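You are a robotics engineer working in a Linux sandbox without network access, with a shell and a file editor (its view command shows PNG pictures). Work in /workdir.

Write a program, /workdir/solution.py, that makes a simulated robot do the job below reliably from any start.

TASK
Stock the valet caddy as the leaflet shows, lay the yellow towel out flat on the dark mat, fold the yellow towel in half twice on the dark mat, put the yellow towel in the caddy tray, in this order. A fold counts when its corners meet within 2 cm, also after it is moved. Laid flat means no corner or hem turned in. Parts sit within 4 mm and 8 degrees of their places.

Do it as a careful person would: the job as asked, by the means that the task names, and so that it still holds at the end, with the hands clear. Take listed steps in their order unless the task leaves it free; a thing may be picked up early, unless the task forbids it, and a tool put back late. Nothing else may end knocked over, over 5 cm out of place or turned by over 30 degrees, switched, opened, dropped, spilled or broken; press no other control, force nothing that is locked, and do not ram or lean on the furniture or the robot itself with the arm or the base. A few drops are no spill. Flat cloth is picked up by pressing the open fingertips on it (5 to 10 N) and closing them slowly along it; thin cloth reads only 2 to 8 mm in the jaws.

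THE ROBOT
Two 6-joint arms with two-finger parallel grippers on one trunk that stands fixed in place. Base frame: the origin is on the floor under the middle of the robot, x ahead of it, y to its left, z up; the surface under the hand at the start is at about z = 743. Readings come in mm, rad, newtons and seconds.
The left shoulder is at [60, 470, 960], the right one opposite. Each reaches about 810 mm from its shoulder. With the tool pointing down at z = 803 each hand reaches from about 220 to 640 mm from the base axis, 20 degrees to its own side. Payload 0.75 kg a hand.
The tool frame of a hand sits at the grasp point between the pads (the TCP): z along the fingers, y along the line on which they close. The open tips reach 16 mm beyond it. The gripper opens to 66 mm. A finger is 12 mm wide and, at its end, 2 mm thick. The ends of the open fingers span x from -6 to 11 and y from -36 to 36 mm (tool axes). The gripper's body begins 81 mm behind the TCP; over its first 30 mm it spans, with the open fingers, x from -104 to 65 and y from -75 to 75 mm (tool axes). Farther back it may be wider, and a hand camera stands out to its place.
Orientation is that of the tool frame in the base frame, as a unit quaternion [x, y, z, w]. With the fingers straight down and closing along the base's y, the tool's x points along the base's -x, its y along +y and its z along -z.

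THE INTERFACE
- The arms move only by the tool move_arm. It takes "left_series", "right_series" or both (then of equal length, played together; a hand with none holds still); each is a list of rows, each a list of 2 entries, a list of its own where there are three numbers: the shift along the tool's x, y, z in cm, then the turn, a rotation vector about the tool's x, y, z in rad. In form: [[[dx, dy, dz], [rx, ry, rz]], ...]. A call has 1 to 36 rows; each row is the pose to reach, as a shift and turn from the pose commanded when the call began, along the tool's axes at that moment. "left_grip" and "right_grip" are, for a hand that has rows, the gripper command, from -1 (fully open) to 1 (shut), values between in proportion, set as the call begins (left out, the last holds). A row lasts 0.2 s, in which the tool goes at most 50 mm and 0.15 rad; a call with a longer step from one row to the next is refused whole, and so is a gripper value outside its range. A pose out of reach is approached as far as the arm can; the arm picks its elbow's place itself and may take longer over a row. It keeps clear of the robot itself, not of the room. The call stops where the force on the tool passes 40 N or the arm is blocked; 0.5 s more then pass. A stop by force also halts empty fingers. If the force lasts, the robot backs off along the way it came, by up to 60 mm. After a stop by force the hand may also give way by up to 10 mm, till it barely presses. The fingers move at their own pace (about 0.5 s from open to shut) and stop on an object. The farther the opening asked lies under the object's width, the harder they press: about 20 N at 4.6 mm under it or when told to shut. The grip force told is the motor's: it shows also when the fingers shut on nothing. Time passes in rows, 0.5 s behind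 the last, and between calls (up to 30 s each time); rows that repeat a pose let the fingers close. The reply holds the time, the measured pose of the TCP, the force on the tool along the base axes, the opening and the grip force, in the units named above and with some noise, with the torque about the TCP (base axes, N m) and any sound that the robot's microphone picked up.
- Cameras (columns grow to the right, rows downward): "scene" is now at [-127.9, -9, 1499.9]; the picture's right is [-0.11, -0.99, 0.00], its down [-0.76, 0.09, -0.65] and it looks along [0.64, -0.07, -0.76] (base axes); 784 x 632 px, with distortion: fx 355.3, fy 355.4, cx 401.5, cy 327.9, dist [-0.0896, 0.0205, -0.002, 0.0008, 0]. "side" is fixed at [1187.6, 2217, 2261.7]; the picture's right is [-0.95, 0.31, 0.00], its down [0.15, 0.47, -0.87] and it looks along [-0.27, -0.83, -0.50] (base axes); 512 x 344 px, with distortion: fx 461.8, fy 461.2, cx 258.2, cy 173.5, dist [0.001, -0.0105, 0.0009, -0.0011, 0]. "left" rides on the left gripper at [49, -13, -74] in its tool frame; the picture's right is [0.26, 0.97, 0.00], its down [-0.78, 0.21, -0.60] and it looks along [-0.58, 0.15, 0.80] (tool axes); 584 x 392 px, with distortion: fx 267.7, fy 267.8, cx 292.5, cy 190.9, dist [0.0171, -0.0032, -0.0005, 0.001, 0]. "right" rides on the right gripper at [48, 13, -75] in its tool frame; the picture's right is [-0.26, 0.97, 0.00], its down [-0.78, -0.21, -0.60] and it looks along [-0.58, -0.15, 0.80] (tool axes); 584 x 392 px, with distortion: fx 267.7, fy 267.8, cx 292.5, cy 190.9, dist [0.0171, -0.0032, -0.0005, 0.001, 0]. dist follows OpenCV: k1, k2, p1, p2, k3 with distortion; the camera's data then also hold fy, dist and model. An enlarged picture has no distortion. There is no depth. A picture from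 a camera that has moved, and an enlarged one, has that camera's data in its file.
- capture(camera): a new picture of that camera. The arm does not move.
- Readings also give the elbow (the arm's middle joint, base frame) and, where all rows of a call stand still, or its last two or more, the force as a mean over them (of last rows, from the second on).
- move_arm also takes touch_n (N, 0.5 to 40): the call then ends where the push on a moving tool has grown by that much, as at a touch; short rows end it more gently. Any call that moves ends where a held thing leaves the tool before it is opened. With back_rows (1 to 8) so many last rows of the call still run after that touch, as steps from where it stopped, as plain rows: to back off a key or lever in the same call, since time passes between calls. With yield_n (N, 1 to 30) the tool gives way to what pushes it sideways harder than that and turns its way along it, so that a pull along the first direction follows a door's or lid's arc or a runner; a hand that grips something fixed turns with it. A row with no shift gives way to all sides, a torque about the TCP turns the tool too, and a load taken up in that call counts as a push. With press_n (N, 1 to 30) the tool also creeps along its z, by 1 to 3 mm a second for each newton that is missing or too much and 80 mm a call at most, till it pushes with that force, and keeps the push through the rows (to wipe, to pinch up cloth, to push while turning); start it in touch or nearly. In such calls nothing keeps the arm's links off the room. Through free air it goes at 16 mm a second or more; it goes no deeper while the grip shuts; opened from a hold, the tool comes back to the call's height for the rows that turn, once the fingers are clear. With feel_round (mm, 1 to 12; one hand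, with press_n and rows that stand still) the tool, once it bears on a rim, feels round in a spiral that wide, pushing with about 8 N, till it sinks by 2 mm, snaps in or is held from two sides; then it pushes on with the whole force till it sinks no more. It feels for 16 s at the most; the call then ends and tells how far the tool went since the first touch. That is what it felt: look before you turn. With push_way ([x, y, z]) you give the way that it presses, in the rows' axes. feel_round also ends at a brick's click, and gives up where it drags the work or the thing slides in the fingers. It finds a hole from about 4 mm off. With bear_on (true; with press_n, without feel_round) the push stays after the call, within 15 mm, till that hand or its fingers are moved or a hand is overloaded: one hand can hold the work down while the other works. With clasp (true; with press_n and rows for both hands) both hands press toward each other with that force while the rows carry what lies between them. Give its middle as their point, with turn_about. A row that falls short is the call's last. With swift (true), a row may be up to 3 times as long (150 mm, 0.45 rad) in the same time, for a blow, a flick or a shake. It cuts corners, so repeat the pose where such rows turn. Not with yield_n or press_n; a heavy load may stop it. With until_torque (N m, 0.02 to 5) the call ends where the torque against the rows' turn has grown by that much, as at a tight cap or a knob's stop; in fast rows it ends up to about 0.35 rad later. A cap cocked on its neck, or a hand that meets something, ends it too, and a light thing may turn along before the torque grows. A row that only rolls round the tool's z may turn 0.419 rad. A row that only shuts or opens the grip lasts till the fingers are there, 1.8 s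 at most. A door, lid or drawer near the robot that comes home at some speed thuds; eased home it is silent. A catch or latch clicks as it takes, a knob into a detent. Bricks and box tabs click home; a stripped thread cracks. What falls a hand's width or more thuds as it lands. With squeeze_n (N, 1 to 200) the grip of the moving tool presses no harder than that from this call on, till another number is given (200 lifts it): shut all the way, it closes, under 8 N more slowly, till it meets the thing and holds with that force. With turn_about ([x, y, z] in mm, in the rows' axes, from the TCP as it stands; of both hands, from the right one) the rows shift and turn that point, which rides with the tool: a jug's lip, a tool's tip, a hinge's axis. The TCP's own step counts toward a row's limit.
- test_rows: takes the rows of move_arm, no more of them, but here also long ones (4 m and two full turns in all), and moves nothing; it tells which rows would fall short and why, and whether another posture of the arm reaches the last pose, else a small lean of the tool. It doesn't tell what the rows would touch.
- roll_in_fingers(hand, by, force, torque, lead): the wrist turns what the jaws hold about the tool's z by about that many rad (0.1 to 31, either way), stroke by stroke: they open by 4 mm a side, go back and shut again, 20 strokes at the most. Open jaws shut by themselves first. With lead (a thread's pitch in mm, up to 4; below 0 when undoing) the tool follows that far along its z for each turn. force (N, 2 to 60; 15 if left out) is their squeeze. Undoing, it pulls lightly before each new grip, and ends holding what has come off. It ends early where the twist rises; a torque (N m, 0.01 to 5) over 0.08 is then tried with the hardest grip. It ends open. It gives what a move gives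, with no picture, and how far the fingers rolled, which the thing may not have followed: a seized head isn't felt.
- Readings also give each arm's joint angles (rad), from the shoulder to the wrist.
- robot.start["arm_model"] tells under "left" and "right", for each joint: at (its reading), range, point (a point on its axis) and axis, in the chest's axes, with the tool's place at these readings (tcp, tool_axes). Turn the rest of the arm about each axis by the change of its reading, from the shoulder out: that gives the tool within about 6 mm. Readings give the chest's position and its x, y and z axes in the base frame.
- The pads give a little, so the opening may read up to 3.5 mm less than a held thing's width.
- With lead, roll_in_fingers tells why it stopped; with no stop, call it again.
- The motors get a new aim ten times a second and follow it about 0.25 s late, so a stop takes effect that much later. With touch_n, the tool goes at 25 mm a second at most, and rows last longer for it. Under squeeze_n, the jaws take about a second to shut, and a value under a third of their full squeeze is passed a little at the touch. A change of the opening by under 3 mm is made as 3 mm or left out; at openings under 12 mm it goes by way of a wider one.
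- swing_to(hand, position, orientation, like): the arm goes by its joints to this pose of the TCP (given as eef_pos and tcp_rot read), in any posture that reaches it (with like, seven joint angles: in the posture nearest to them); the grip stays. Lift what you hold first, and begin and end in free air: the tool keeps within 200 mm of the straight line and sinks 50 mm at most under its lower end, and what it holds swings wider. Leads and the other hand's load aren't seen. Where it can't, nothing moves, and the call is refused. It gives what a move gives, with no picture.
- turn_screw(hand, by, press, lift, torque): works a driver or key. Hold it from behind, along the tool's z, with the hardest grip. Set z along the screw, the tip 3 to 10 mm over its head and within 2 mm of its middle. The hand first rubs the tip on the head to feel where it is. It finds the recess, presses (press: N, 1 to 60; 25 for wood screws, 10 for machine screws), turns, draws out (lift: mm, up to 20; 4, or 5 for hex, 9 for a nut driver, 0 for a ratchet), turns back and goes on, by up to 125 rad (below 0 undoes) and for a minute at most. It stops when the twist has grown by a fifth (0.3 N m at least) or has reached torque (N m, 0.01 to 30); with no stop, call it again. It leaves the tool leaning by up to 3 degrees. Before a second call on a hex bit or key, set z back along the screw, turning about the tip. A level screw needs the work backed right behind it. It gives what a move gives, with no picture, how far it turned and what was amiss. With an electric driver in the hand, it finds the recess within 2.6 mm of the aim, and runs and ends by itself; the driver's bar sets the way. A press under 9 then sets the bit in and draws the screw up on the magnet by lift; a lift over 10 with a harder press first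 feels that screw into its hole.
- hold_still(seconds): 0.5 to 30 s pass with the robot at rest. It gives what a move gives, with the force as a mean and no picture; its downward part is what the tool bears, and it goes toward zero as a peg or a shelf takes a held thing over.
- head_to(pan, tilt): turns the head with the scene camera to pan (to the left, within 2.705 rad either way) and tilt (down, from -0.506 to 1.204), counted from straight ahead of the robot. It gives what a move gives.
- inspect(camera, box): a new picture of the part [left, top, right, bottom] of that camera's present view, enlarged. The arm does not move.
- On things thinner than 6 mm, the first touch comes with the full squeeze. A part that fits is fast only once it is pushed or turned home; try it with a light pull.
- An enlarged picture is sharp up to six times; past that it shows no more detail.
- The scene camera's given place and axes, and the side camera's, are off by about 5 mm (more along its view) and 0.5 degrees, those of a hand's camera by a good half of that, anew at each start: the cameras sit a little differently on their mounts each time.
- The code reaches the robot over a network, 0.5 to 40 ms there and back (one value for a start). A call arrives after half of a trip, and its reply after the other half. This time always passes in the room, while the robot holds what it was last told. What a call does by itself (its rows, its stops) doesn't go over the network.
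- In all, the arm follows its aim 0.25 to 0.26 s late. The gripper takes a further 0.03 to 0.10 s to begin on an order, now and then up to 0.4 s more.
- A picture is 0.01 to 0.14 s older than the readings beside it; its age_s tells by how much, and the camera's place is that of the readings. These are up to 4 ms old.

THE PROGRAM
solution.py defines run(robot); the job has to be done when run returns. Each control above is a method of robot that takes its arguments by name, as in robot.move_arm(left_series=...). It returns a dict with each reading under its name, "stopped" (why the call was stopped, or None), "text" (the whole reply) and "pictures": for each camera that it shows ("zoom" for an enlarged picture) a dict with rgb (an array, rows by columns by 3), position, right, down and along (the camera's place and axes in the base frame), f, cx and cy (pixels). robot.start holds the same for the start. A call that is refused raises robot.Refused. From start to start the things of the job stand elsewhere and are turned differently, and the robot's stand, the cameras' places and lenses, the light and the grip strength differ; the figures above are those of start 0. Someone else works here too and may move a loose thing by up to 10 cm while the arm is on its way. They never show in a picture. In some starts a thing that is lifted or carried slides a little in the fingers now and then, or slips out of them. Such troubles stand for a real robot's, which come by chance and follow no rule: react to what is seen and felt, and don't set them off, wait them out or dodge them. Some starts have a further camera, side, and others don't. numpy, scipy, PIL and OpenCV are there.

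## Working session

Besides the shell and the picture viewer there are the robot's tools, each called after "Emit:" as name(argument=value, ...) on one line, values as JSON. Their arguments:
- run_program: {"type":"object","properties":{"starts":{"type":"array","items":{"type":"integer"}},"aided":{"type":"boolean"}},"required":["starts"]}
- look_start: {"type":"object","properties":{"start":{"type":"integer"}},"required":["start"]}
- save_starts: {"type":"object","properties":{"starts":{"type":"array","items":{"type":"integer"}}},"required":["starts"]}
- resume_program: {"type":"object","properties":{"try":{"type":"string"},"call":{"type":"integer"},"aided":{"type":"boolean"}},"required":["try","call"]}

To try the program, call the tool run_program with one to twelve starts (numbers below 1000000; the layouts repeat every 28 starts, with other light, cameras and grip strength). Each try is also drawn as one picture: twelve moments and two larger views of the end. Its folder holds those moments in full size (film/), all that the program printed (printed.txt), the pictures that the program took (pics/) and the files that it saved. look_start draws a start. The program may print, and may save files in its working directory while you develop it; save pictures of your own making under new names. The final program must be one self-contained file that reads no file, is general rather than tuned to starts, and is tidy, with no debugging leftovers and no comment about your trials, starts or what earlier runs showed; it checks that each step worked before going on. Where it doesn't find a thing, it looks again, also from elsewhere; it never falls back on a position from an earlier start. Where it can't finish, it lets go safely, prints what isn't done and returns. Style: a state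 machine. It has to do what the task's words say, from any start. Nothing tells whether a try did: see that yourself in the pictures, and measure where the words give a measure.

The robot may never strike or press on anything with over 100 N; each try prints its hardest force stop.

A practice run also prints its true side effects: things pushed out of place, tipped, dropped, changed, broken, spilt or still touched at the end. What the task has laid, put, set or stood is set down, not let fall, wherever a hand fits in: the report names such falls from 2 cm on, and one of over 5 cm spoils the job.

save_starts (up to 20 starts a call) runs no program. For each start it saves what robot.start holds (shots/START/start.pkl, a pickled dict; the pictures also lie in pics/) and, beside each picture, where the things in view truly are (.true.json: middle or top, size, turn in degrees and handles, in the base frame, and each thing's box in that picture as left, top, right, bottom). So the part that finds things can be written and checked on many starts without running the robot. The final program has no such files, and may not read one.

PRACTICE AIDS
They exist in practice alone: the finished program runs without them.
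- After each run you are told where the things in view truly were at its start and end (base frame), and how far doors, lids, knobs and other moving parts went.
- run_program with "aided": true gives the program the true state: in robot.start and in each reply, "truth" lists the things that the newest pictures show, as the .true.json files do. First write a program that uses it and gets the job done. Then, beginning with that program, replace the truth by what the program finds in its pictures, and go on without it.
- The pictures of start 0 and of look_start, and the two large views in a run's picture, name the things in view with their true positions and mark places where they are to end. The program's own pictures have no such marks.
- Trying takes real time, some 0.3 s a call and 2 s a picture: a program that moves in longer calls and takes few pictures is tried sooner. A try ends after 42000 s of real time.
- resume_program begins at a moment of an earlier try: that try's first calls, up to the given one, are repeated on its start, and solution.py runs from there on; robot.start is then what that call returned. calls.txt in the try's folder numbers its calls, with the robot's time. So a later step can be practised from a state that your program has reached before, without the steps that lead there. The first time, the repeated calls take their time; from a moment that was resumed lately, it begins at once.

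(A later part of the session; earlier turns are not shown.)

```bash
cd /workdir && cat src/50_handling.py src/60_towel.py src/70_cloth.py
```

```text
# ---------------------------------------------------------------- handling the parts

HOVER_Z = 905.0     # the open fingers clear the bottles


def hand_points(opening):
    """Points on the fingers, the camera and the gripper's body, in the tool's axes."""
    points = []
    for (z0, xs0, ys0), (z1, xs1, ys1) in zip(FINGER_SECTIONS, FINGER_SECTIONS[1:]):
        for share in np.linspace(0, 1, 5):
            xs, ys = (np.add(a, share * np.subtract(b, a)) for a, b in ((xs0, xs1), (ys0, ys1)))
            points += [[x, side * (opening / 2 + y), z0 + share * (z1 - z0)] for side in (1, -1)
                       for x in np.linspace(*xs, 3) for y in np.linspace(*ys, 3)]
    points += [[x, y, -62] for x in (35, 55, 75) for y in (-35, 0, 35)]
    points += [[x, y, -81] for x in np.linspace(-104, 65, 9) for y in np.linspace(-75, 75, 7)]
    return np.array(points)


def clearance(place, opening, standing):
    """How far the hand at a place stays from the robot's deck and the standing parts."""
    points = place.world(hand_points(opening))
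    gaps = [np.maximum(points[:, 0] - DECK_X, points[:, 2] - DECK_Z) - 10]
    for shape, foot in standing:
        apart, above = length(points[:, :2] - foot[:2]), points[:, 2] - foot[2]
        gaps += [np.maximum(apart - shape.radius, above - shape.height + shape.cap),
                 np.maximum(apart - shape.top_radius, above - shape.height)]
    return np.min(gaps)


@dataclass
class Load:
    """How an upright part sits in the fingers: its foot in the tool's axes, and how far the
    tool leans along its heading."""
    part: Part
    foot: np.ndarray
    pitch: float

    @classmethod
    def planned(cls, part, pitch):
        return cls(part, part.shape.grip * np.array([math.sin(pitch), 0.0, math.cos(pitch)]), pitch)

    @property
    def shape(self):
        return self.part.shape

    @property
    def axis(self):
        return -np.array([math.sin(self.pitch), 0.0, math.cos(self.pitch)])

    @property
    def opening(self):
        return 2 * self.shape.radius + 11

    def place(self, foot, yaw):
        """The tool's place with the part upright on this foot."""
        place = Place(np.zeros(3), yaw, self.pitch * heading(yaw))
        return place.shifted(foot - place.world(self.foot))


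def ranked_grips(arm, loads, foot, standing):
    """Pairs of load and tool place for a part standing on this foot, the best first."""
    found = []
    for load, roll in itertools.product(loads, np.arange(-2.6, 2.61, 0.13)):
        place = load.place(foot, arm.azimuth(foot) + roll)
        gap = clearance(place, load.opening, standing)
        found.append((min(gap, 8) + 0.3 * min(gap, 25) - 20 * abs(load.pitch) - 0.7 * abs(roll), load, place))
    spare = at(10 * heading(arm.azimuth(foot)), 50.0)
    for _, load, place in sorted(found, key=lambda entry: -entry[0]):
        if arm.reaches(place, place.shifted(spare)):
            yield load, place


def best_grip(rig, arm, loads, foot, standing):
    for load, place in itertools.islice(ranked_grips(arm, loads, foot, standing), 60):
        if foot[0] > DECK_X + 90 or rig.allows(arm, place.shifted([-4.0, 0.0, 0.0])):
            trace('  grip gap', clearance(place, load.opening, standing), 'pitch', load.pitch, 'roll', place.yaw - arm.azimuth(foot))  # dev
            return load, place
    raise Trouble(f"the {arm.name} hand does not reach {np.round(foot)}")


def grips(part):
    return [Load.planned(part, pitch) for pitch in (0.0, 0.12, -0.12, 0.25, -0.25, 0.4, -0.4)]


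def measure_held(view, tool, load, play):
    """The load as the hand's picture shows it, however far it has slid along its axis and
    within some play across it; None if the part's edges do not show."""
    def changed(values, slide):
        foot = load.foot - (slide + values[3]) * load.axis + [values[0], values[2], 0.0]
        return replace(load, foot=foot, pitch=load.pitch + (values[0] - values[1]) / load.shape.height)

    def edges(moved):
        return part_edges(load.shape, tool.world(moved.foot), tool.axes @ moved.axis, view.origin)

    spans = [play, 2.5, play / 3, 3.5]
    fits = [(*fit_edges(view, lambda values: edges(changed(values, slide)), spans, load.part.colour), slide)
            for slide in (0, 6, -6, 12, 18, 24, 30)]
    values, contrast, slide = max(fits, key=lambda fit: fit[1] * (1 - 0.005 * abs(fit[2])))
    trace('  held', values, slide, contrast)  # dev
    return replace(changed(values, slide), pitch=load.pitch) if contrast > 0.2 else None


def check_load(rig, arm, play=1.2):
    """Makes sure that the part is still in the fingers, and takes in how it sits there."""
    if abs(arm.width - 2 * arm.load.shape.radius) > 7:
        arm.load = None
        raise Trouble("a part is not in the fingers")
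    view = rig.look(arm)
    keep('held', view, tool=arm.place, load=(arm.load.foot, arm.load.pitch, arm.load.shape.height), part=arm.load.part.name)  # dev
    arm.load = measure_held(view, arm.place, arm.load, play) or arm.load
    return view


def pick_up(rig, arm, part, foot, loads, standing):
    """Takes an upright part, after a close look for it, and lifts it a little."""
    for _ in range(3):
        load, place = best_grip(rig, arm, loads, foot, standing)
        hover = arm.within_reach(place.at_height(HOVER_Z))
        rig.travel(arm, hover, height=HOVER_Z + 30, opening=load.opening, pause=2)
        view = rig.look(arm)
        xy, sure = find_parts([view], [part], foot[:2] - 110, foot[:2] + 110)[part]
        keep('hover', view, part=part.name, foot=foot)  # dev
        seen = measure_standing(view, part, at(xy, foot[2])) if sure > 0.35 else None
        trace(part.colour, 'seen', sure, xy - foot[:2], None if seen is None else seen - foot)  # dev
        if seen is None:
            break
        moved, foot = length(seen - foot), seen
        if moved < 15:
            return grasp(rig, arm, load, foot, place.yaw)
    raise Trouble(f"the {part.name} is not where it was")


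def grasp(rig, arm, load, foot, yaw):
    place = load.place(foot, yaw)
    above = place.at_height(foot[2] + load.shape.height + TIP + 10)
    rig.go({arm: above}, speed=80, pause=3)
    rig.settle(arm, above, within=2.0)
    if rig.move({arm: place}, touch_n=14, pause=2) and arm.place.point[2] > place.point[2] + 8:
        rig.go({arm: above}, speed=80)
        raise Trouble("the fingers met something on the way down")
    rig.settle(arm, place, within=2.0, tries=2)
    rig.stay([arm], 3, opening=0.0)
    up = UP @ arm.place.axes
    arm.load = Load(load.part, arm.place.local(foot) * [1, 0, 1], math.atan2(-up[0], -up[2]))
    trace('  shut', arm.width, arm.place.local(foot), up * 1000)  # dev
    rig.move({arm: arm.load.place(foot + 25 * UP, yaw)}, speed=80, pause=1)
    check_load(rig, arm, play=4.0)


def carry(rig, arm, foot, yaw, standing, lowest=BENCH_Z + 25):
    """Brings the held part's foot to a point, as low as the standing parts allow."""
    load, here = arm.load, arm.place
    start = here.world(load.foot)
    shares = np.linspace(0, 1, 40)
    track = start + shares[:, None] * (foot - start)
    level = max(lowest, start[2], foot[2])
    for level in np.arange(level, BENCH_Z + 165, 15):
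        places = [load.place(at(point, level), here.yaw + share * (yaw - here.yaw))
                  for point, share in zip(track, shares)]
        if (all(clearance(place, arm.width, standing) > 25 for place in places)
                and np.all(track[:, 0] > DECK_X + load.shape.radius + 20)
                and all(level > other[2] + shape.height + 22
                        or length(track[:, :2] - other[:2]).min() > shape.radius + load.shape.radius + 25
                        for shape, other in standing)):
            break
    path = [arm.within_reach(load.place(at(start, level), here.yaw)),
            arm.within_reach(load.place(at(foot, level), yaw)), load.place(foot, yaw)]
    trace('  carry at', level)  # dev
    for goal, speed in zip(path, (100, 180, 80)):
        if length(goal.point - arm.place.point) > 6 or goal is path[-1]:
            stopped = rig.move({arm: goal}, speed=speed, pause=2)
            if arm.width < 2 * load.shape.radius - 7:
                arm.load = None
                raise Trouble("a part slipped out of the fingers")
            if stopped:
                raise Trouble(f"a carry ended early: {stopped}")


def release(rig, arm):
    """Opens a little and draws the fingers straight up off the part."""
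    load, arm.load = arm.load, None
    rig.stay([arm], 3, opening=load.opening - 2)
    here = arm.place
    rise = here.world(load.foot)[2] + load.shape.height + TIP + 15 - here.point[2]
    rig.go({arm: here.shifted(0.4 * rise * UP)}, speed=50)
    rig.go({arm: arm.within_reach(here.shifted(rise * UP))}, speed=100)
    rig.go({arm: arm.within_reach(here.at_height(HOVER_Z + 30))})


def set_down(rig, arm, spot, standing):
    """Stands the held part on a spot and lets go; returns its foot."""
    yaw = best_grip(rig, arm, [arm.load], spot, standing)[1].yaw
    carry(rig, arm, spot + 30 * UP, yaw, standing)
    check_load(rig, arm)
    rig.go({arm: arm.load.place(spot + 10 * UP, yaw)}, speed=50, pause=1)
    for _ in range(3):
        rig.move({arm: arm.load.place(spot - 3 * UP, yaw)}, touch_n=12, pause=2)
        foot = arm.place.world(arm.load.foot)
        trace('  set', foot - spot, arm.force)  # dev
        if foot[2] < spot[2] + 3:
            break
    release(rig, arm)
    return at(foot, spot[2])


def sink_into(rig, arm, hole, yaw):
    """Lowers the held part into a hole; tells whether it went in and down to the bottom."""
    load, rim = arm.load, at(hole, BLOCK_Z)
    for height in (12, 6):
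        rig.go({arm: load.place(rim + height * UP, yaw)}, speed=40, pause=3)
    rig.settle(arm, load.place(rim + 6 * UP, yaw), load.foot, within=0.8, tries=4)
    here = arm.place
    stopped = rig.move({arm: here.shifted(rim - 9 * UP - here.world(load.foot))}, touch_n=14, pause=2)
    trace('  enter', bool(stopped), arm.place.world(load.foot) - rim, arm.force)  # dev
    if arm.place.world(load.foot)[2] > BLOCK_Z - 4.5:
        return False
    for _ in range(3):
        stopped = rig.move({arm: load.place(at(hole, HOLE_Z), yaw)}, touch_n=14, pause=2)
        trace('  sink', bool(stopped), arm.place.world(load.foot) - rim, arm.force)  # dev
        if arm.place.world(load.foot)[2] < HOLE_Z + 6:
            break
    return arm.place.world(load.foot)[2] < HOLE_Z + 14


# ---------------------------------------------------------------- seeing the towel

SIDE = 285.0
CLOTH_Z = MAT_Z + 1.5


@dataclass
class Corner:
    """A point of the towel's outline, the ways of its two edges, how far these run straight,
    and how little it looks like a single square corner lying flat."""
    point: np.ndarray
    ways: np.ndarray
    runs: np.ndarray
    flaw: float

    @property
    def inward(self):
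        return unit(self.ways.sum(0))


def fit_line(points):
    """A point on the line through some points, and its way from the first to the last."""
    middle = points.mean(0)
    way = np.linalg.svd(points - middle, full_matrices=False)[2][0]
    return middle, way * np.sign(way @ (points[-1] - points[0]))


def crossing(first, second):
    (a, u), (b, v) = first, second
    return a + u * ((b - a) @ across(v)) / (u @ across(v) + 1e-9)


class Outline:
    """The towel from above, pieced together from views, on a grid of 1 mm around a point."""

    def __init__(self, views, around, reach=420):
        self.views = views
        self.low = np.round(around[:2]) - reach
        grid = at(plan_grid(self.low, self.low + 2 * reach, 1.0), CLOTH_Z)
        total, weights = np.zeros(grid.shape[:2] + (2,)), np.zeros(grid.shape[:2])
        for view in views:
            rays = grid - view.origin
            steep = -unit(rays)[..., 2]
            weight = view.sees(grid) * (steep > 0.6) * (400 * steep / length(rays)) ** 6
            layers = np.dstack([likeness(view.rgb, "yellow"), view.rgb[..., 0] / towel_red(view)])
            total += weight[..., None] * view.sample(layers, grid)
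            weights += weight
        yellow, self.shade = np.moveaxis(total / (weights[..., None] + 1e-9), -1, 0)
        self.seen = weights > 0
        labels, count = ndimage.label(grown(shrunk(blurred(yellow, 1.0) > 0.5, 2), 4))
        sizes = np.bincount(labels.ravel(), minlength=2)[1:]
        self.mask = ndimage.binary_fill_holes((labels == sizes.argmax() + 1) & (blurred(yellow, 1.0) > 0.5))
        self.area = float(self.mask.sum())
        self.border = np.zeros((0, 2))
        if self.area > 1000:
            contours = cv2.findContours(self.mask.astype(np.uint8), cv2.RETR_EXTERNAL, cv2.CHAIN_APPROX_NONE)[0]
            points = ndimage.gaussian_filter1d(max(contours, key=len)[:, 0, ::-1].astype(float), 1.5, axis=0, mode="wrap")
            run = np.r_[0, np.cumsum(length(np.diff(points, axis=0)))]
            self.border = self.low + np.stack([np.interp(np.arange(run[-1]), run, c) for c in points.T], -1)

    def value(self, image, points):
        return pick(image, (np.asarray(points)[..., :2] - self.low)[..., ::-1])

    @property
    def middle(self):
        return self.low + np.argwhere(self.mask).mean(0)

    def cut_off(self):
        """The points of the border beyond which nothing was seen."""
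        return self.border[self.value(grown(~self.seen, 6), self.border) > 0.5]

    def corners(self):
        """The outline's points, the most like a flat corner first."""
        border = self.border
        before, after = (unit(np.roll(border, k, 0) - border) for k in (22, -22))
        sharp = (before * after).sum(1) - 2 * (self.value(self.mask, border + 8 * unit(before + after)) < 0.5)
        peaks = np.nonzero((sharp == ndimage.maximum_filter1d(sharp, 41, mode="wrap")) & (sharp > -0.7))[0]
        creases = length(np.dstack(np.gradient(blurred(self.shade, 1.5)))) * shrunk(self.mask, 6)
        found = []
        for peak in peaks:
            arms = [border[(peak + sign * np.arange(5, int(SIDE) + 20)) % len(border)] for sign in (1, -1)]
            lines = [fit_line(arm[:35]) for arm in arms]
            ways = np.array([way for _, way in lines])
            point = crossing(*lines)
            blunt = length(point - border[peak])
            if blunt > 25:
                point = border[peak]
            sector = point + np.linspace(0, 45, 23)[:, None, None] * unit(np.linspace(*ways, 15))
            crease = np.percentile(self.value(creases, sector), 95)
            unseen = self.value(grown(~self.seen, 6), sector).max()
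            parts = [abs(ways[0] @ ways[1]) / 0.25, max(blunt - 2.5, 0) / 3, crease / 0.012, 9 * unseen]
            found.append(Corner(point, ways, np.array([straight_run(point, arm) for arm in arms]), float(length(parts))))
            found[-1].parts = parts  # dev
        return sorted(found, key=lambda corner: corner.flaw)


def straight_run(start, points):
    """How far a row of points keeps to a straight line from its start."""
    for count in range(len(points), 10, -5):
        offsets = points[:count] - start
        if np.abs(offsets @ across(unit(offsets[-1]))).max() < 2 + 0.03 * count:
            return float(length(offsets[-1]))
    return 0.0


def towel_red(view):
    """The red of the towel where it is well lit."""
    reds = view.rgb[..., 0][likeness(view.rgb, "yellow") > 0.5]
    return float(np.percentile(reds, 70)) if len(reds) > 50 else 200.0


def scan(rig, arms, around, distance=430.0):
    """Looks down on the towel near a point till its whole outline has been seen."""
    views, target, used = [], np.array(around[:2], float), Counter()
    for _ in range(6):
        arm = min(arms, key=lambda arm: length(target - arm.shoulder[:2]))
        places = arm.viewpoints(at(target, CLOTH_Z), distance, HOVER_Z + 40)
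        if not places:
            break
        if rig.other(arm) in arms:
            rig.rest(rig.other(arm))
        key = tuple(np.round(target / 80))
        rig.travel(arm, places[used[key] % len(places)], height=HOVER_Z + 40, opening=FULL_OPENING, pause=2)
        used[key] += 1
        views.append(rig.look(arm))
        outline = Outline(views, around)
        gaps = outline.cut_off()
        if len(gaps) == 0:
            keep('scan', views, around=around)  # dev
            return outline
        farthest = gaps[length(gaps - outline.middle).argmax()]
        target = gaps[length(gaps - farthest) < 120].mean(0)
    keep('scan', views, around=around)  # dev
    raise Trouble("the towel is not to be seen whole")


# ---------------------------------------------------------------- handling the towel

PINCH_OPENING = 48.0
PINCH_GAP = 4.0         # the outer finger comes down this far outside the hem
CORNER_INSET = 16.0


def pinch_places(arm, point, inward, level, least_lean=0.0):
    """The places, one for each way round of the hand, that set one fingertip on the cloth and
    the other just outside its edge."""
    tip = at(point + (PINCH_OPENING / 2 - PINCH_GAP) * inward, level)
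    azimuth, found = arm.azimuth(tip), []
    for quarter in (math.pi / 2, -math.pi / 2):
        yaw = azimuth + wrap(bearing(inward) + quarter - azimuth)
        outward = heading(yaw) * np.sign(math.cos(yaw - azimuth))
        for lean in np.arange(least_lean, 0.86, 0.05):
            place = Place(tip, yaw, lean * outward).with_tip(tip)
            if arm.reaches(place, place.shifted(at(6 * heading(azimuth), 25.0))):
                found.append(place)
                break
    return found


def pinch(rig, arm, place):
    """Presses the open fingertips down at a place and closes them along the cloth."""
    above = place.shifted(25 * UP)
    rig.travel(arm, above, height=HOVER_Z + 30, opening=PINCH_OPENING, pause=2)
    rig.settle(arm, above, within=2.0, tries=2)
    rig.go({arm: place.shifted(4 * UP)}, speed=50, pause=1)
    down = (-UP @ arm.told_axes).tolist()
    rig.stay([arm], 4, press_n=6, push_way=down)
    trace('  pressed', arm.place.tip - place.tip, arm.force)  # dev
    rig.stay([arm], 4, opening=0.0, press_n=6, push_way=down)
    trace('  pinched', arm.place.tip - place.tip, arm.width)  # dev
    rig.go({arm: arm.place.with_tip(at(arm.place.tip, place.tip[2] + 8))}, speed=50)
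    if arm.width < 0.7:
        raise Trouble("the fingers did not catch the towel")


def lead(rig, tracks, yaws=None, speed=130.0, pause=1, leans=None):
    """Takes the fingertips that hold the towel through points, turning the hands evenly to
    their last yaws and leaning them no more than their reach asks."""
    tracks = {arm: np.vstack([arm.place.tip, points]) for arm, points in tracks.items()}
    legs = np.max([length(np.diff(points, axis=0)) for points in tracks.values()], 0) + 1e-3
    marks = np.r_[0, np.cumsum(legs)]
    stops = np.concatenate([np.linspace(a, b, math.ceil((b - a) / (0.2 * speed)) + 1)[1:]
                            for a, b in zip(marks, marks[1:])])
    paths = {}
    for arm, points in tracks.items():
        start = arm.place
        end = replace(start, yaw=(yaws or {}).get(arm, start.yaw), lean=(leans or {}).get(arm, np.zeros(2)))
        paths[arm] = []
        for stop in stops:
            tip = np.array([np.interp(stop, marks, column) for column in points.T])
            paths[arm].append(arm.within_reach(start.toward(end, stop / marks[-1]).with_tip(tip)).with_tip(tip))
    rig.go(paths, speed=1.5 * speed, pause=pause)
    if any(arm.width < 0.5 for arm in tracks):
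        raise Trouble("the towel slipped out of the fingers")


def let_lie(rig, outwards):
    """Opens the hands and draws each up and outward off the towel."""
    rig.stay(list(outwards), 3, opening=30.0)
    rig.go({arm: arm.within_reach(arm.place.shifted(at(12 * way, 45.0))) for arm, way in outwards.items()}, speed=60)


def laying(start, end, height):
    """The track on which cloth that hangs this far below the fingertips is drawn out flat."""
    way = unit(end - start)
    return [at(start + 45 * way, MAT_Z + height - 25), at(end - 10 * way, MAT_Z + 30), at(end, MAT_Z + 12)]
```

```bash
cd /workdir && cat src/80_stock.py exp/stock.py exp/c2.py dev/hooks.py dev/b.sh dev/build.py dev/lib.py dev/show.py dev/edit.py; ls runs | tail -20
```

```text
# ---------------------------------------------------------------- the job

class State(Enum):
    CALIBRATE = auto()
    READ_LEAFLET = auto()
    FIND_CADDY = auto()
    FIND_PARTS = auto()
    NEXT_PART = auto()
    HAND_OVER = auto()
    SEAT_PART = auto()
    CHECK_STOCK = auto()
    FIND_TOWEL = auto()
    DONE = auto()


class Stocking:
    """The states that find the bench's things and stock the caddy."""

    def __init__(self, robot):
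        self.rig = Rig(robot)
        self.first_views = [View(picture) for name, picture in robot.start["pictures"].items() if name != "side"]
        self.failures = Counter()
        self.mat = self.caddy = self.layout = self.part = None
        self.feet = {}          # where the parts stand that are not yet in the caddy
        self.seated = []

    def standing(self, but=None):
        loose = [(part.shape, foot) for part, foot in self.feet.items() if part is not but]
        return loose + [(part.shape, self.seat_of(part)) for part in self.seated]

    def seat_of(self, part):
        return at(self.caddy.world(self.layout[part]), HOLE_Z)

    def level_at(self, xy):
        return MAT_Z if np.all(np.abs(self.mat.local(xy)) < MAT_HALF) else BENCH_Z

    def looks(self, arm, targets, distance, turn=0):
        """Views down on some points; each further turn takes them from another side."""
        views = []
        for target in targets:
            places = arm.viewpoints(target, distance, HOVER_Z + 40)
            if places:
                self.rig.travel(arm, places[turn % len(places)], height=HOVER_Z + 40,
                                opening=FULL_OPENING, pause=2)
                views.append(self.rig.look(arm))
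        return views

    def calibrate(self):
        rig, turn = self.rig, self.failures[State.CALIBRATE]
        mat = self.mat or rough_mat(self.first_views)
        middle = mat.origin if mat else rig.left.shoulder[:2] * [1, 0] + [400.0, 0.0]
        for arm in rig.arms:
            rig.rest(arm)
        shots = [shot for arm in rig.arms for shot in survey(rig, arm, middle, 1 - 0.06 * turn)]
        self.mat = rough_mat([view for _, view in shots])
        if self.mat is None:
            raise Trouble("the mat is not to be seen")
        self.mat, misfit = calibrate(rig, self.mat, shots)
        trace('cal', self.mat.origin, self.mat.yaw * 1000, misfit)  # dev
        keep('cal', dict(mat=self.mat, L=(rig.left.offsets, rig.left.mount), R=(rig.right.offsets, rig.right.mount)))  # dev
        if misfit > 0.6:
            raise Trouble("the pictures of the mat do not agree")
        for arm in rig.arms:
            balance_white(arm, self.mat, [view for own, view in shots if own is arm])
        return State.READ_LEAFLET

    def read_leaflet(self):
        rig, arm, turn = self.rig, self.rig.right, self.failures[State.READ_LEAFLET]
        for sideways in (-200, -80, -320, 40, 160):
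            target = at(self.mat.world([MAT_HALF[0] + 90, sideways - 30 * turn]), 850.0 - 20 * turn)
            place = arm.aimed(target, 400, 0.0, np.array([0.7 - 0.1 * turn, 0.0]))
            if not arm.reaches(place):
                continue
            rig.go({arm: place}, opening=FULL_OPENING, pause=2)
            view = rig.look(arm)
            keep('leaf', view)  # dev
            for corners in caddy_drawings(view)[:3]:
                close = rig.enlarge(arm, view, view.origin + 400 * view.sight(corners) @ view.axes.T, 8)
                keep('leafz', close)  # dev
                for outline in caddy_drawings(close)[:2]:
                    self.layout = read_drawing(close, outline)
                    if self.layout:
                        trace('leaflet', sideways, [self.layout[part][0] for part in PARTS])  # dev
                        return State.FIND_CADDY
        raise Trouble("the leaflet could not be read")

    def locate_caddy(self, turn=0):
        arm, views = self.rig.right, []
        around = self.caddy.origin if self.caddy else self.mat.world([0.0, -2 * MAT_HALF[1]])
        for shift in ([0, 0], [0, -150], [120, 0], [-100, 0], [0, 150]):
            views += self.looks(arm, [at(around + shift, BLOCK_Z)], 420, turn)
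            caddy, sure = find_caddy(views, around - 250, around + 250)
            trace('caddy', sure, caddy and caddy.origin)  # dev
            if sure > 0.45:
                for view in self.looks(arm, [at(caddy.world(BLOCK.mean(0)), BLOCK_Z)], 330, turn):
                    views.append(view)
                    caddy = find_caddy([view], caddy.origin - 30, caddy.origin + 30)[0] or caddy
                    caddy = measure_caddy(view, caddy, [self.layout[part] for part in self.seated])
                    if caddy:
                        self.caddy = caddy
                        return view
        raise Trouble("the caddy is not to be seen")

    def find_caddy(self):
        self.locate_caddy(self.failures[State.FIND_CADDY])
        self.rig.rest(self.rig.right)
        return State.FIND_PARTS

    def find_parts(self):
        rig, turn = self.rig, sum(self.failures.values())
        wanted = [part for part in PARTS if part not in self.seated]
        low, high = self.mat.world([-MAT_HALF[0] - 10, -450]), self.mat.world([MAT_HALF[0], 560])
        views = []
        for arm, rows in ((rig.left, (480, 330)), (rig.left, (150, 0)), (rig.right, (-150, -350))):
            rig.rest(rig.other(arm))
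            spots = [[-130, rows[1]], [-130, rows[0]], [20, rows[0]], [20, rows[1]]]
            views += self.looks(arm, at(self.mat.world(spots), 800.0), 360, turn)
            found = find_parts(views, wanted, low, high)
            keep('items', views)  # dev
            trace('parts', *[(part.colour, xy, sure) for part, (xy, sure) in found.items()])  # dev
            self.feet = {part: at(xy, self.level_at(xy)) for part, (xy, sure) in found.items() if sure > 0.45}
            if len(self.feet) == len(wanted):
                return State.NEXT_PART
        raise Trouble("not all parts are to be seen")

    def next_part(self):
        if not self.feet:
            return State.CHECK_STOCK
        middle = self.handover_spot()
        self.part = min(self.feet, key=lambda part: (part.shape is STICK, length(self.feet[part] - middle)))
        near = length(self.feet[self.part][:2] - self.rig.right.shoulder[:2]) < 570
        return State.SEAT_PART if near else State.HAND_OVER

    def handover_spot(self, part=None):
        """A free spot on the mat, as near to both shoulders as may be."""
        spots = self.mat.world(plan_grid(30 - MAT_HALF, MAT_HALF - 29, 10.0).reshape(-1, 2))
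        cost = np.max([length(spots - arm.shoulder[:2]) for arm in self.rig.arms], 0)
        cost += 2 * np.maximum(DECK_X + 110 - spots[:, 0], 0)
        for _, foot in self.standing(but=part) if part else []:
            cost += 3 * np.maximum(90 - length(spots - foot[:2]), 0)
        return at(spots[cost.argmin()], MAT_Z)

    def hand_over(self):
        rig, part = self.rig, self.part
        standing = self.standing(but=part)
        rig.rest(rig.right)
        pick_up(rig, rig.left, part, self.feet[part], grips(part), standing)
        self.feet[part] = set_down(rig, rig.left, self.handover_spot(part), standing)
        return State.SEAT_PART

    def seat_part(self):
        rig, arm, part = self.rig, self.rig.right, self.part
        rig.rest(rig.left)
        standing = self.standing(but=part)
        load = best_grip(rig, arm, grips(part), self.seat_of(part), standing)[0]
        pick_up(rig, arm, part, self.feet[part], [load], standing)
        yaw = best_grip(rig, arm, [arm.load], self.seat_of(part), standing)[1].yaw
        carry(rig, arm, at(self.seat_of(part), BLOCK_Z + 30), yaw, standing)
        for attempt in range(3):
            view = check_load(rig, arm, play=3.0 if attempt else 1.2)
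            caddy = measure_caddy(view, self.caddy, [self.layout[other] for other in self.seated + [part]])
            if caddy is None:
                raise Trouble("the caddy is not where it was")
            trace('  caddy moved', caddy.origin - self.caddy.origin, (caddy.yaw - self.caddy.yaw) * 1000)  # dev
            self.caddy = caddy
            nudge = 1.5 * (attempt > 0) * heading(2.4 * (attempt + 2 * self.failures[State.SEAT_PART]))
            if sink_into(rig, arm, self.seat_of(part)[:2] + nudge, yaw):
                release(rig, arm)
                report(part)  # dev
                self.confirm_seated(rig.look(arm), part)
                del self.feet[part]
                self.seated.append(part)
                return State.NEXT_PART
            rig.go({arm: arm.load.place(at(self.seat_of(part), BLOCK_Z + 25), yaw)}, speed=50, pause=2)
        raise Trouble(f"the {part.name} does not go into its hole")

    def confirm_seated(self, view, part):
        foot = measure_standing(view, part, self.seat_of(part))
        keep('seated', view, part=part.name, foot=self.seat_of(part))  # dev
        trace('  seated', None if foot is None else foot - self.seat_of(part))  # dev

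    def check_stock(self):
        view = self.locate_caddy(self.failures[State.CHECK_STOCK])
        keep('stock', view, caddy=self.caddy)  # dev
        self.rig.rest(self.rig.right)
        return State.FIND_TOWEL

    def let_go(self):
        """Stands a held part on the mat and raises both hands."""
        for arm in self.rig.arms:
            if arm.load and abs(arm.width - 2 * arm.load.shape.radius) > 7:
                arm.load = None
            if arm.load:
                self.feet[self.part] = set_down(self.rig, arm, self.handover_spot(self.part),
                                                self.standing(but=self.part))


def stock(robot):
    job=Stocking(robot); state=State.CALIBRATE
    while state is not State.FIND_TOWEL:
        try: trace('==',state.name); state=getattr(job,state.name.lower())()
        except Trouble as t:
            trace('TROUBLE',t); print(state.name,str(t)[:60]); job.failures[state]+=1
            if sum(job.failures.values())>4: raise
            job.let_go()
            if state in(State.HAND_OVER,State.SEAT_PART): state=State.FIND_CADDY
    save_job(job)
    return job
def spread(rig,mat,o,pair):
    L,R=rig.arms
    a,b=sorted(pair,key=lambda p:-p[1]); e=unit(a-b); n=across(e)*np.sign(across(e)@(o.middle-a))
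    turn=wrap(math.pi/2-bearing(e)); pl={}
    for arm,p in ((L,a-CORNER_INSET*e),(R,b+CORNER_INSET*e)):
        c=pinch_places(arm,p,n,CLOTH_Z,0.15); pl[arm]=min(c,key=lambda q:abs(q.yaw+turn+arm.side*math.pi/2))
    trace('spread',a,b,turn,[(q.yaw,q.lean) for q in pl.values()])
    for arm in pl: pinch(rig,arm,pl[arm])
    half=length(L.place.tip-R.place.tip)/2-1; mid=(L.place.tip+R.place.tip)/2
    near=max(mat.origin[0]-182,245); yc=np.clip(-50,mat.origin[1]-50,mat.origin[1]+50)
    def both(ms,angs): return {arm:[m+arm.side*half*at(heading(t),0.) for m,t in zip(ms,angs)] for arm in pl}
    t0=bearing(e); top=MAT_Z+SIDE+15; x0=near+310
    lean={arm:np.array([0,-0.15*arm.side]) for arm in pl}
    sh=np.linspace(0,1,7)[1:]; up=at(mid[:2]+40*n,top)
    lead(rig,both([up],[t0]),leans={arm:pl[arm].lean for arm in pl}); scene(mat,'p_up',900.,(200,300,160))
    lead(rig,both([up+s*(np.array([x0,yc,top])-up) for s in sh],[t0+s*turn for s in sh]),{arm:pl[arm].yaw+turn for arm in pl},pause=4,leans=lean)
    towel('hang2'); scene(mat,'p_hang2',900.,(200,300,160)); keep('p_held',rig.look(L))
    tr=laying(np.array([x0,yc]),np.array([near+25,yc]),SIDE-25)
    lead(rig,both(tr,[math.pi/2]*3),speed=110,leans=lean); towel('laid2'); trace(L.place.tip,R.place.tip)
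    let_lie(rig,{arm:np.array([-1.,0]) for arm in pl}); towel('flat?')
    return scan(rig,rig.arms,np.array([near+SIDE/2,yc]))
def draw_out(rig,mat,o):
    L,R=rig.arms
    for c in o.corners():
        ps=pinch_places(L,c.point,c.inward,BENCH_Z+2)
        if ps: break
    trace('corner',c.point,c.flaw,c.parts)
    turn=wrap(-math.pi/2-bearing(c.inward)); p=min(ps,key=lambda q:abs(q.yaw+turn+0.5))
    rig.rest(R); pinch(rig,L,p)
    xd=max(mat.origin[0]-100,340); top=MAT_Z+1.414*SIDE+10
    lead(rig,{L:[at(p.tip[:2]+50*c.inward,top)]},speed=160); lead(rig,{L:[[xd,-90,top]]},{L:p.yaw+turn},pause=4); towel('hang')
    lead(rig,{L:[[xd,10,top-60],[xd,380,MAT_Z+40],[xd,440,MAT_Z+25]]}); towel('laid'); scene(mat,'p_kite',760.,(200,350,30))
    target=np.array([xd,70.,CLOTH_Z]); views=[]
    for q in R.viewpoints(target,330,HOVER_Z+20)[:2]:
        rig.travel(R,q,height=HOVER_Z+40,opening=FULL_OPENING,pause=2); views.append(rig.look(R))
    keep('scan',views,around=target); t=Outline(views,target)
    i=length(t.border-L.place.tip[:2]).argmax(); tip=t.border[i]; axis=unit(L.place.tip[:2]-tip); opts=[]
    for sg in (1,-1):
        q,w=fit_line(t.border[(i+sg*np.arange(55,86))%len(t.border)]); n=across(w)
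        n=n*(1 if t.value(t.mask,q+10*n)>0.5 else -1); ps=pinch_places(R,q,n,CLOTH_Z)
        if ps: opts.append((abs((q-tip)@across(axis)),q,n,ps))
    off,q,n,ps=max(opts,key=lambda x:x[0]); p=min(ps,key=lambda z:abs(z.yaw-0.8)); trace('tip',tip,'second',q,n,off,p.lean)
    pinch(rig,R,p)
    half=length(L.place.tip-R.place.tip)/2-2; mid=(L.place.tip+R.place.tip)/2; trace('span',2*half)
    yc=max(mat.origin[1]+50,-20); x0=max(mat.origin[0]-205,235); x1=min(mat.origin[0]+130,550); top=MAT_Z+265
    both=lambda ms:{arm:[m+[0,arm.side*half,0] for m in ms] for arm in rig.arms}
    lead(rig,both([at(mid+[0,-60,0],top),np.array([x0,yc,top])]),pause=4); towel('hang1'); scene(mat,'p_hang1',900.,(200,300,160))
    lead(rig,both(laying(np.array([x0,yc]),np.array([x1,yc]),240)),speed=110)
    let_lie(rig,{arm:np.array([0,arm.side]) for arm in rig.arms}); c=towel('triangle')
    return scan(rig,rig.arms,np.array([x1-100,yc])),c
def best_pair(o,c):
    # truth helps here: adjacent true corners that are also outline corners
    ks=o.corners(); best=None
    for i in range(4):
        m=[min(ks,key=lambda k:length(k.point-c[j][:2])) for j in (i,(i+1)%4)]
        cost=sum(length(k.point-c[j][:2])/8+k.flaw for k,j in zip(m,(i,(i+1)%4)))+abs(length(m[0].point-m[1].point)-SIDE)/8
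        if best is None or cost<best[0]: best=(cost,[k.point for k in m],i)
    trace('pair',*best); return best
def towel_part(job):
    rig,mat=job.rig,job.mat
    towel('start'); o=scan(rig,rig.arms,mat.world([100,370]),330)
    for k in range(2):
        o,c=draw_out(rig,mat,o); save_job(job,'job_tri'); cost,pair,i=best_pair(o,c)
        if cost<9: break
    o=spread(rig,mat,o,pair); save_job(job,'job_flat')
def main(robot): towel_part(stock(robot))
run=guarded(main)
# ---- development hooks
import pickle as _pickle, time as _time, os as _os, traceback as _tb
class Dev:
    cur=None
    def __init__(s,robot):
        s._r=robot; s.start=robot.start; s.Refused=robot.Refused; s.n=0; s.t=robot.start.get('time',0); s.t0=_time.time()
        s.f=open('log.txt','w'); s.T={}; s.calls=open('calls.pkl','wb'); Dev.cur=s; s._note('start',{},robot.start); s.k=0; s.pics=[]
        _os.makedirs('dbg',exist_ok=True)
    def _note(s,name,kw,r):
        for t in r.get('truth') or []: s.T[t['name']]=t
        s.t=r.get('time',s.t)
        _pickle.dump((s.n,name,kw,{k:v for k,v in r.items() if k!='pictures'}),s.calls); s.calls.flush()
    def __getattr__(s,name):
        def call(**kw):
            s.n+=1; r=getattr(s._r,name)(**kw); s._note(name,kw,r)
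            extra=[l for l in r['text'].split('\n') if any(w in l for w in ('stopped','reach','sound','heard','left the','slip','thud','click')) and 'as much as was asked' not in l]
            if extra and name!='test_rows': trace('   !',name,' | '.join(extra)[:260])
            return r
        return call
def _fmt(a):
    if isinstance(a,np.ndarray): return str(np.round(a.astype(float),1 if np.abs(a).max(initial=0)>5 else 2).tolist()).replace(' ','')
    if isinstance(a,(float,np.floating)): return '%.2f'%a
    if isinstance(a,(list,tuple)): return '['+','.join(_fmt(x) for x in a)+']'
    return str(a)
def trace(*a):
    s=Dev.cur; print(f'[{s.n} {s.t:.0f}s {_time.time()-s.t0:.0f}r]',*[_fmt(x) for x in a],file=s.f,flush=True)
def keep(tag,obj=None,**kw):
    """saves views (as png + pickle) or other objects"""
    s=Dev.cur; s.k+=1; base=f'dbg/{s.k:03d}_{tag}'
    def pack(o):
        if isinstance(o,View):
            d=dict(o.__dict__); d['rgb']=cv2.imencode('.png',o.rgb)[1]; d['free']=cv2.imencode('.png',o.free.astype(np.uint8))[1]
            return ('View',{k:v for k,v in d.items() if k in('rgb','free','origin','axes','lens','distortion','size','joints','eye')})
        if isinstance(o,(Frame,Place)): return (type(o).__name__,dict(o.__dict__))
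        if isinstance(o,Arm): return o.name
        if isinstance(o,(list,tuple)): return [pack(x) for x in o]
        if isinstance(o,dict): return {pack(k):pack(x) for k,x in o.items()}
        return o
    _pickle.dump(dict(obj=pack(obj),truth=dict(s.T),n=s.n,**pack(kw)),open(base+'.pkl','wb'))
def refresh_truth():
    s=Dev.cur; s.capture(camera='scene'); return s.T
def snap(tag,c,h):
    """scene zoom for my own eyes"""
    s=Dev.cur; v=View(s.start['pictures']['scene']) if 'scene' in s.start['pictures'] else getattr(s,'_sv',None) if '_sv' in s.__dict__ else None
    if v is None: v=s._sv=View(s.capture(camera='scene')['pictures']['scene'])
    P=np.array([[c[0]+a*h[0],c[1]+b*h[1],c[2]+e*h[2]] for a in (-1,1) for b in (-1,1) for e in (-1,1)])
    uv=v.project(P); lo=np.maximum(uv.min(0),0); hi=np.minimum(uv.max(0),[783,631])
    z=View(s.inspect(camera='scene',box=[int(lo[0]),int(lo[1]),int(hi[0]),int(hi[1])])['pictures']['zoom']); keep(tag,z); return z
def guarded(fn):
    def run(robot):
        d=Dev(robot)
        try: fn(d)
        except Exception: trace('CRASH',_tb.format_exc()[-900:]); print('CRASH',_tb.format_exc()[-200:])
        trace('end')
    return run
def report(part):
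    if not Dev.cur.T: return
    T=refresh_truth(); t=T['valet caddy']; F=Frame(np.array(t['centre'][:2]),math.radians(t['yaw']))
    trace('RESULT',part.colour,F.local(T[part.name]['centre']),T[part.name]['centre'][2],T[part.name]['tilt'],t['centre'])
def towel(tag=''):
    T=refresh_truth(); t=T['yellow towel']; c=np.array(t['own_corners'])
    trace('TOWEL',tag,c,'open',t['lies_open'],'top',t['top_z'],{k:v for k,v in t.items() if k not in('name','centre','corners','top_z','own_corners','lies_open','box')})
    return c
def save_job(job,name='job'):
    rig=job.rig
    d=dict(start={k:v for k,v in Dev.cur.start.items()},arms=[dict(offsets=a.offsets,mount=a.mount,lag=a.lag,gains=a.gains) for a in rig.arms],
           mat=(job.mat.origin,job.mat.yaw),caddy=(job.caddy.origin,job.caddy.yaw) if job.caddy else None,n=Dev.cur.n)
    _pickle.dump(d,open(name+'.pkl','wb')); trace('SAVED',name)
def scene(mat,tag,z=800.,h=(260,330,80)): return snap(tag,at(mat.origin+[0,40],z),h)
#!/bin/bash
# b.sh exp1 exp2 ... : concatenates experiments and builds
cd /workdir; rm -f /tmp/exp.py; for f in "$@"; do cat exp/$f.py >> /tmp/exp.py; done; python3 dev/build.py /tmp/exp.py
"""build.py [exp.py|final]  -> /workdir/solution.py"""
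import sys,glob,re
mode=sys.argv[1]
src=''.join(open(f).read() for f in sorted(glob.glob('/workdir/src/*.py')))
if mode=='final':
    src='\n'.join(l for l in src.split('\n') if not l.rstrip().endswith('# dev')).rstrip()+'\n'
else:
    src+='\n'+open('/workdir/dev/hooks.py').read()+'\n'+open(mode).read()
compile(src,'solution.py','exec')
open('/workdir/solution.py','w').write(src)
"""offline access to the program's code and to kept data"""
import glob,pickle,sys,os,json
import numpy as np, cv2
sys.path.insert(0,'/workdir/dev')
from common import truth,start,loadpic,grid
np.set_printoptions(linewidth=200,suppress=True,precision=2)
def trace(*a): pass
def keep(*a,**k): pass
for _f in sorted(glob.glob('/workdir/src/*.py')): exec(compile(open(_f).read(),_f,'exec'),globals())
def unpack(o):
    if isinstance(o,tuple) and len(o)==2 and isinstance(o[0],str):
        if o[0]=='View':
            v=View.__new__(View); v.__dict__.update(o[1]); v.rgb=cv2.imdecode(v.rgb,1); v.free=cv2.imdecode(v.free,0)>0; return v
        if o[0] in('Frame','Place'): return globals()[o[0]](**o[1])
    if isinstance(o,list): return [unpack(x) for x in o]
    if isinstance(o,dict): return {k:unpack(x) for k,x in o.items()}
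    return o
def load(f): return unpack(pickle.load(open(f,'rb')))
def kept(run,tag): return [load(f) for f in sorted(glob.glob(f'{run}/dbg/*_{tag}.pkl'))]
def calls(run):
    out=[]; f=open(run+'/calls.pkl','rb')
    while True:
        try: out.append(pickle.load(f))
        except Exception: return out
def runs(n): return sorted(glob.glob(f'/workdir/runs/{n:03d}_*'),key=lambda r:int(r.split('start')[-1].split('_')[0]) if r.split('start')[-1].split('_')[0].isdigit() else 0)
class FakeRobot:
    def __init__(s,st): s.start=st
"""show.py run tags cols w h [starts]"""
from lib import *
n=int(sys.argv[1]); tags=sys.argv[2].split(','); cols,w,h=map(int,sys.argv[3:6]); sel=sys.argv[6].split(',') if len(sys.argv)>6 else None
ims=[];lab=[]
for r in runs(n):
    s=r.split('start')[-1]
    if sel and s not in sel: continue
    for f in sorted(glob.glob(r+'/dbg/*.pkl')):
        t=f.split('/')[-1][4:-4]
        if t in tags or tags==['all']:
            k=load(f); o=k['obj']
            for v in (o if isinstance(o,list) else [o]):
                if isinstance(v,View): ims.append(v.rgb); lab.append(f"{s} {t} {k['n']}")
                elif isinstance(v,np.ndarray) and v.ndim==3: ims.append(v); lab.append(f"{s} {t} {k['n']}")
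grid(ims,cols,'/workdir/view/a.png',size=(w,h),labels=lab); print(len(ims),ims[0].shape)
def sub(path,*pairs):
    s=open(path).read()
    for a,b in pairs:
        assert s.count(a)==1,(path,a,s.count(a))
        s=s.replace(a,b)
    open(path,'w').write(s)
def between(path,first,last,text):
    s=open(path).read(); a=s.index(first); b=s.index(last,a) if last else len(s)
    open(path,'w').write(s[:a]+text+s[b:])
015_start3
016_start11
016_start12
016_start13
016_start3
016_start5
016_start8
017_start3
018_start0
018_start1
018_start2
018_start6
018_start8
018_start9
019_start0
019_start1
019_start12
019_start3
019_start5
019_start6
```

```bash
cd /workdir && grep -v "shares\|settle" runs/019_start5/log.txt | tail -45 | cut -c1-220; echo; grep -v "shares\|settle" runs/019_start12/log.txt | tail -60 | cut -c1-220; cat dev/vhover.py dev/vheld.py
```

```text
[380 596s 833r] caddy contrast 0.32
[381 600s 838r] == FIND_PARTS
[389 616s 858r] parts [black,[342.6,412.1],0.56]
[389 616s 858r] == NEXT_PART
[389 616s 858r] == HAND_OVER
[389 616s 859r]   grip gap 82.11 pitch 0.00 roll -0.00
[391 620s 864r] black seen 0.72 [-27.0,12.0] [-24.8,10.0,0.0]
[391 620s 864r]   grip gap 57.63 pitch 0.00 roll -0.00
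[393 622s 866r] black seen 0.73 [-24.0,3.0] [-17.8,1.3,0.0]
[393 622s 867r]   grip gap 39.62 pitch 0.00 roll -0.00
[395 624s 869r] black seen 0.74 [-24.0,0.0] [-14.6,-0.7,0.0]
[398 630s 876r]   shut 0.00 [-1.0,-0.7,64.2] [4.6,-0.5,-1000.0]
[399 631s 878r] TROUBLE a part is not in the fingers
[399 631s 878r] == FIND_CADDY
[401 635s 884r] caddy 0.52 [523.1,-585.2]
[403 637s 887r] caddy contrast 0.32
[404 641s 892r] == FIND_PARTS
[412 663s 918r] parts [black,[474.6,412.1],0.54]
[412 663s 918r] == NEXT_PART
[412 663s 918r] == HAND_OVER
[412 663s 919r]   grip gap 215.49 pitch 0.00 roll -0.00
[414 669s 925r] black seen 0.70 [-27.0,6.0] [-31.3,9.7,0.0]
[414 669s 925r]   grip gap 184.53 pitch 0.00 roll -0.00
[416 670s 928r] black seen 0.75 [-24.0,0.0] [-25.5,2.3,0.0]
[416 670s 928r]   grip gap 159.02 pitch 0.00 roll -0.00
[418 672s 930r] black seen 0.69 [-24.0,0.0] [-21.9,-0.6,0.0]
[418 672s 930r] TROUBLE the touch-up paint stick is not where it was
[418 672s 930r] CRASH Traceback (most recent call last):
  File "solution.py", line 1591, in run
    try: fn(d)
         ~~^^^
  File "solution.py", line 1686, in main
    def main(robot): towel_part(stock(robot))
                                ~~~~~^^^^^^^
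  File "solution.py", line 1613, in stock
    try: trace('==',state.name); state=getattr(job,state.name.lower())()
                                       ~~~~~~~~~~~~~~~~~~~~~~~~~~~~~~~^^
  File "solution.py", line 1488, in hand_over
    pick_up(rig, rig.left, part, self.feet[part], grips(part), standing)
    ~~~~~~~^^^^^^^^^^^^^^^^^^^^^^^^^^^^^^^^^^^^^^^^^^^^^^^^^^^^^^^^^^^^^
  File "solution.py", line 1039, in pick_up
    raise Trouble(f"the {part.name} is not where it was")
<run_path>.Trouble: the touch-up paint stick is not where it was

[418 672s 930r] end

[328 499s 707r] black seen 0.70 [-15.0,-66.0] None
[328 499s 707r] TROUBLE the touch-up paint stick is not where it was
[328 499s 707r] == FIND_CADDY
[330 500s 710r] caddy 0.57 [399.2,-469.0]
[332 503s 714r] caddy contrast 0.35
[333 505s 716r] == FIND_PARTS
[341 520s 735r] parts [black,[468.6,515.9],0.52] [green,[483.6,434.9],0.76]
[341 520s 735r] == NEXT_PART
[341 520s 735r] == HAND_OVER
[341 520s 735r]   grip gap 29.36 pitch 0.00 roll -0.52
[343 524s 740r] green seen 0.66 [0.0,3.0] [1.44,1.0,0.0]
[346 530s 747r]   shut 23.60 [-1.1,-0.5,64.3] [0.9,2.8,-1000.0]
[348 531s 749r]   held [0.8,-0.55,0.05,0.6] 0 0.64
[348 531s 749r]   grip gap 41.07 pitch -0.00 roll -0.00
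[348 531s 749r]   carry at 773.00
[352 538s 761r]   held [0.6,-1.51,-0.11,-0.23] 0 0.57
[354 540s 766r]   set [-0.0,-1.03,-0.25] [1.8,-4.1,9.1]
[358 545s 771r] == SEAT_PART
[359 548s 775r]   grip gap 1.60 pitch 0.00 roll 0.78
[359 548s 775r]   grip gap 41.23 pitch 0.00 roll -0.00
[361 552s 780r] green seen 0.59 [0.0,3.0] [-0.01,0.94,0.0]
[367 564s 792r]   shut 23.60 [-1.9,0.1,60.7] [13.0,7.9,-999.9]
[369 565s 795r]   held [0.6,1.96,1.16,4.54] -6 0.48
[369 565s 795r]   grip gap -0.51 pitch -0.01 roll 0.26
[369 565s 795r]   carry at 900.00
[373 574s 811r]   held [0.18,-1.16,-0.23,1.81] 0 0.59
[373 574s 811r] caddy contrast 0.21
[373 574s 811r] TROUBLE the caddy is not where it was
[373 574s 811r]   grip gap 40.10 pitch -0.01 roll -0.00
[373 574s 811r]   carry at 898.37
[377 582s 825r]   held [-0.28,-0.3,0.01,-0.64] 0 0.47
[379 585s 830r]   set [-0.17,-0.44,1.0] [-1.1,-2.8,8.2]
[383 589s 835r] == FIND_CADDY
[385 593s 840r] caddy 0.52 [403.2,-473.0]
[387 595s 844r] caddy contrast 0.39
[388 598s 847r] == FIND_PARTS
[396 617s 870r] parts [black,[429.6,512.9],0.56] [green,[318.6,50.9],0.65]
[396 617s 870r] == NEXT_PART
[396 617s 870r] == HAND_OVER
[396 617s 871r]   grip gap 44.00 pitch 0.00 roll -0.00
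[398 621s 875r] green seen 0.51 [-33.0,-24.0] None
[398 621s 875r] TROUBLE the door seal stick is not where it was
[398 621s 875r] CRASH Traceback (most recent call last):
  File "solution.py", line 1591, in run
    try: fn(d)
         ~~^^^
  File "solution.py", line 1686, in main
    def main(robot): towel_part(stock(robot))
                                ~~~~~^^^^^^^
  File "solution.py", line 1613, in stock
    try: trace('==',state.name); state=getattr(job,state.name.lower())()
                                       ~~~~~~~~~~~~~~~~~~~~~~~~~~~~~~~^^
  File "solution.py", line 1488, in hand_over
    pick_up(rig, rig.left, part, self.feet[part], grips(part), standing)
    ~~~~~~~^^^^^^^^^^^^^^^^^^^^^^^^^^^^^^^^^^^^^^^^^^^^^^^^^^^^^^^^^^^^^
  File "solution.py", line 1039, in pick_up
    raise Trouble(f"the {part.name} is not where it was")
<run_path>.Trouble: the door seal stick is not where it was

[398 621s 875r] end
from lib import *
ims=[];lab=[]
for n in map(int,sys.argv[1].split(',')):
  for r in runs(n):
    out=[]
    for k in kept(r,'hover'):
        part=[p for p in PARTS if p.name==k['part']][0]; v=k['obj']; foot=k['foot']
        xy,sure=find_parts([v],[part],foot[:2]-110,foot[:2]+110)[part]
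        f=measure_standing(v,part,at(xy,foot[2]))
        out.append('%s%s'%(part.colour[:3],None if f is None else np.round((f-foot)[:2]).astype(int).tolist()))
        if part.colour in sys.argv[2] and f is not None:
            im=cv2.resize(v.rgb,None,fx=3,fy=3); im=(255*(im/255.)**0.6).astype(np.uint8)
            E=v.project(part_edges(part.shape,f,UP,v.origin)[:,0])*3+1
            for u in E: cv2.circle(im,(int(u[0]),int(u[1])),1,(0,255,0),-1)
            c=np.clip(E.mean(0).astype(int),170,[im.shape[1]-170,im.shape[0]-170]); ims.append(im[c[1]-170:c[1]+170,c[0]-130:c[0]+130]); lab.append(f"{r[-7:]} {k['n']}")
    print(r[-10:],' '.join(out).replace(', ',','))
grid(ims,7,'/workdir/view/a.png',labels=lab)
import lib
from lib import *
def seq(r):
    part=None; first=None
    for f in sorted(glob.glob(r+'/dbg/*.pkl')):
        if f.endswith('hover.pkl'): part=[p for p in PARTS if p.name==load(f)['part']][0]; first=None
        if f.endswith('held.pkl'):
            k=load(f); first=first or Load(part,np.array(k['load'][0]),k['load'][1]); yield k,first
def draw(v,t,ls):
    im=cv2.resize(v.rgb,None,fx=2,fy=2); im=(255*(im/255.)**0.7).astype(np.uint8)
    for l,c in zip(ls,((255,255,0),(0,255,0))):
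        if l:
          for u in v.project(part_edges(l.shape,t.world(l.foot),t.axes@l.axis,v.origin)[:,0]): cv2.circle(im,(int(u[0]*2+1),int(u[1]*2+1)),2,c,-1)
    return im[:640,330:850]
if __name__=='__main__':
    ims=[];lab=[]; last=[]
    lib.trace=lambda *a: last.append(a)
    for r in runs(int(sys.argv[1])):
        o=[]
        for k,ld in seq(r):
            m=measure_held(k['obj'],k['tool'],ld); _,val,sl,c=last[-1]
            o.append('%d%s[%.1f,%.1f,%.1f,%.0f]%.2f'%(k['n'],ld.part.colour[:3],*val[:3],val[3]+sl,c))
            if abs(val[0])>2 or abs(val[1])>2 or abs(val[3]+sl)>4 or c<0.3: ims.append(draw(k['obj'],k['tool'],(ld,m))); lab.append(r[-7:]+' '+str(k['n']))
        print(r[-10:],' '.join(o))
    print(len(ims)); grid(ims[::max(1,len(ims)//21+1)][:21],7,'/workdir/view/a.png',size=(270,332),labels=lab[::max(1,len(ims)//21+1)])
```

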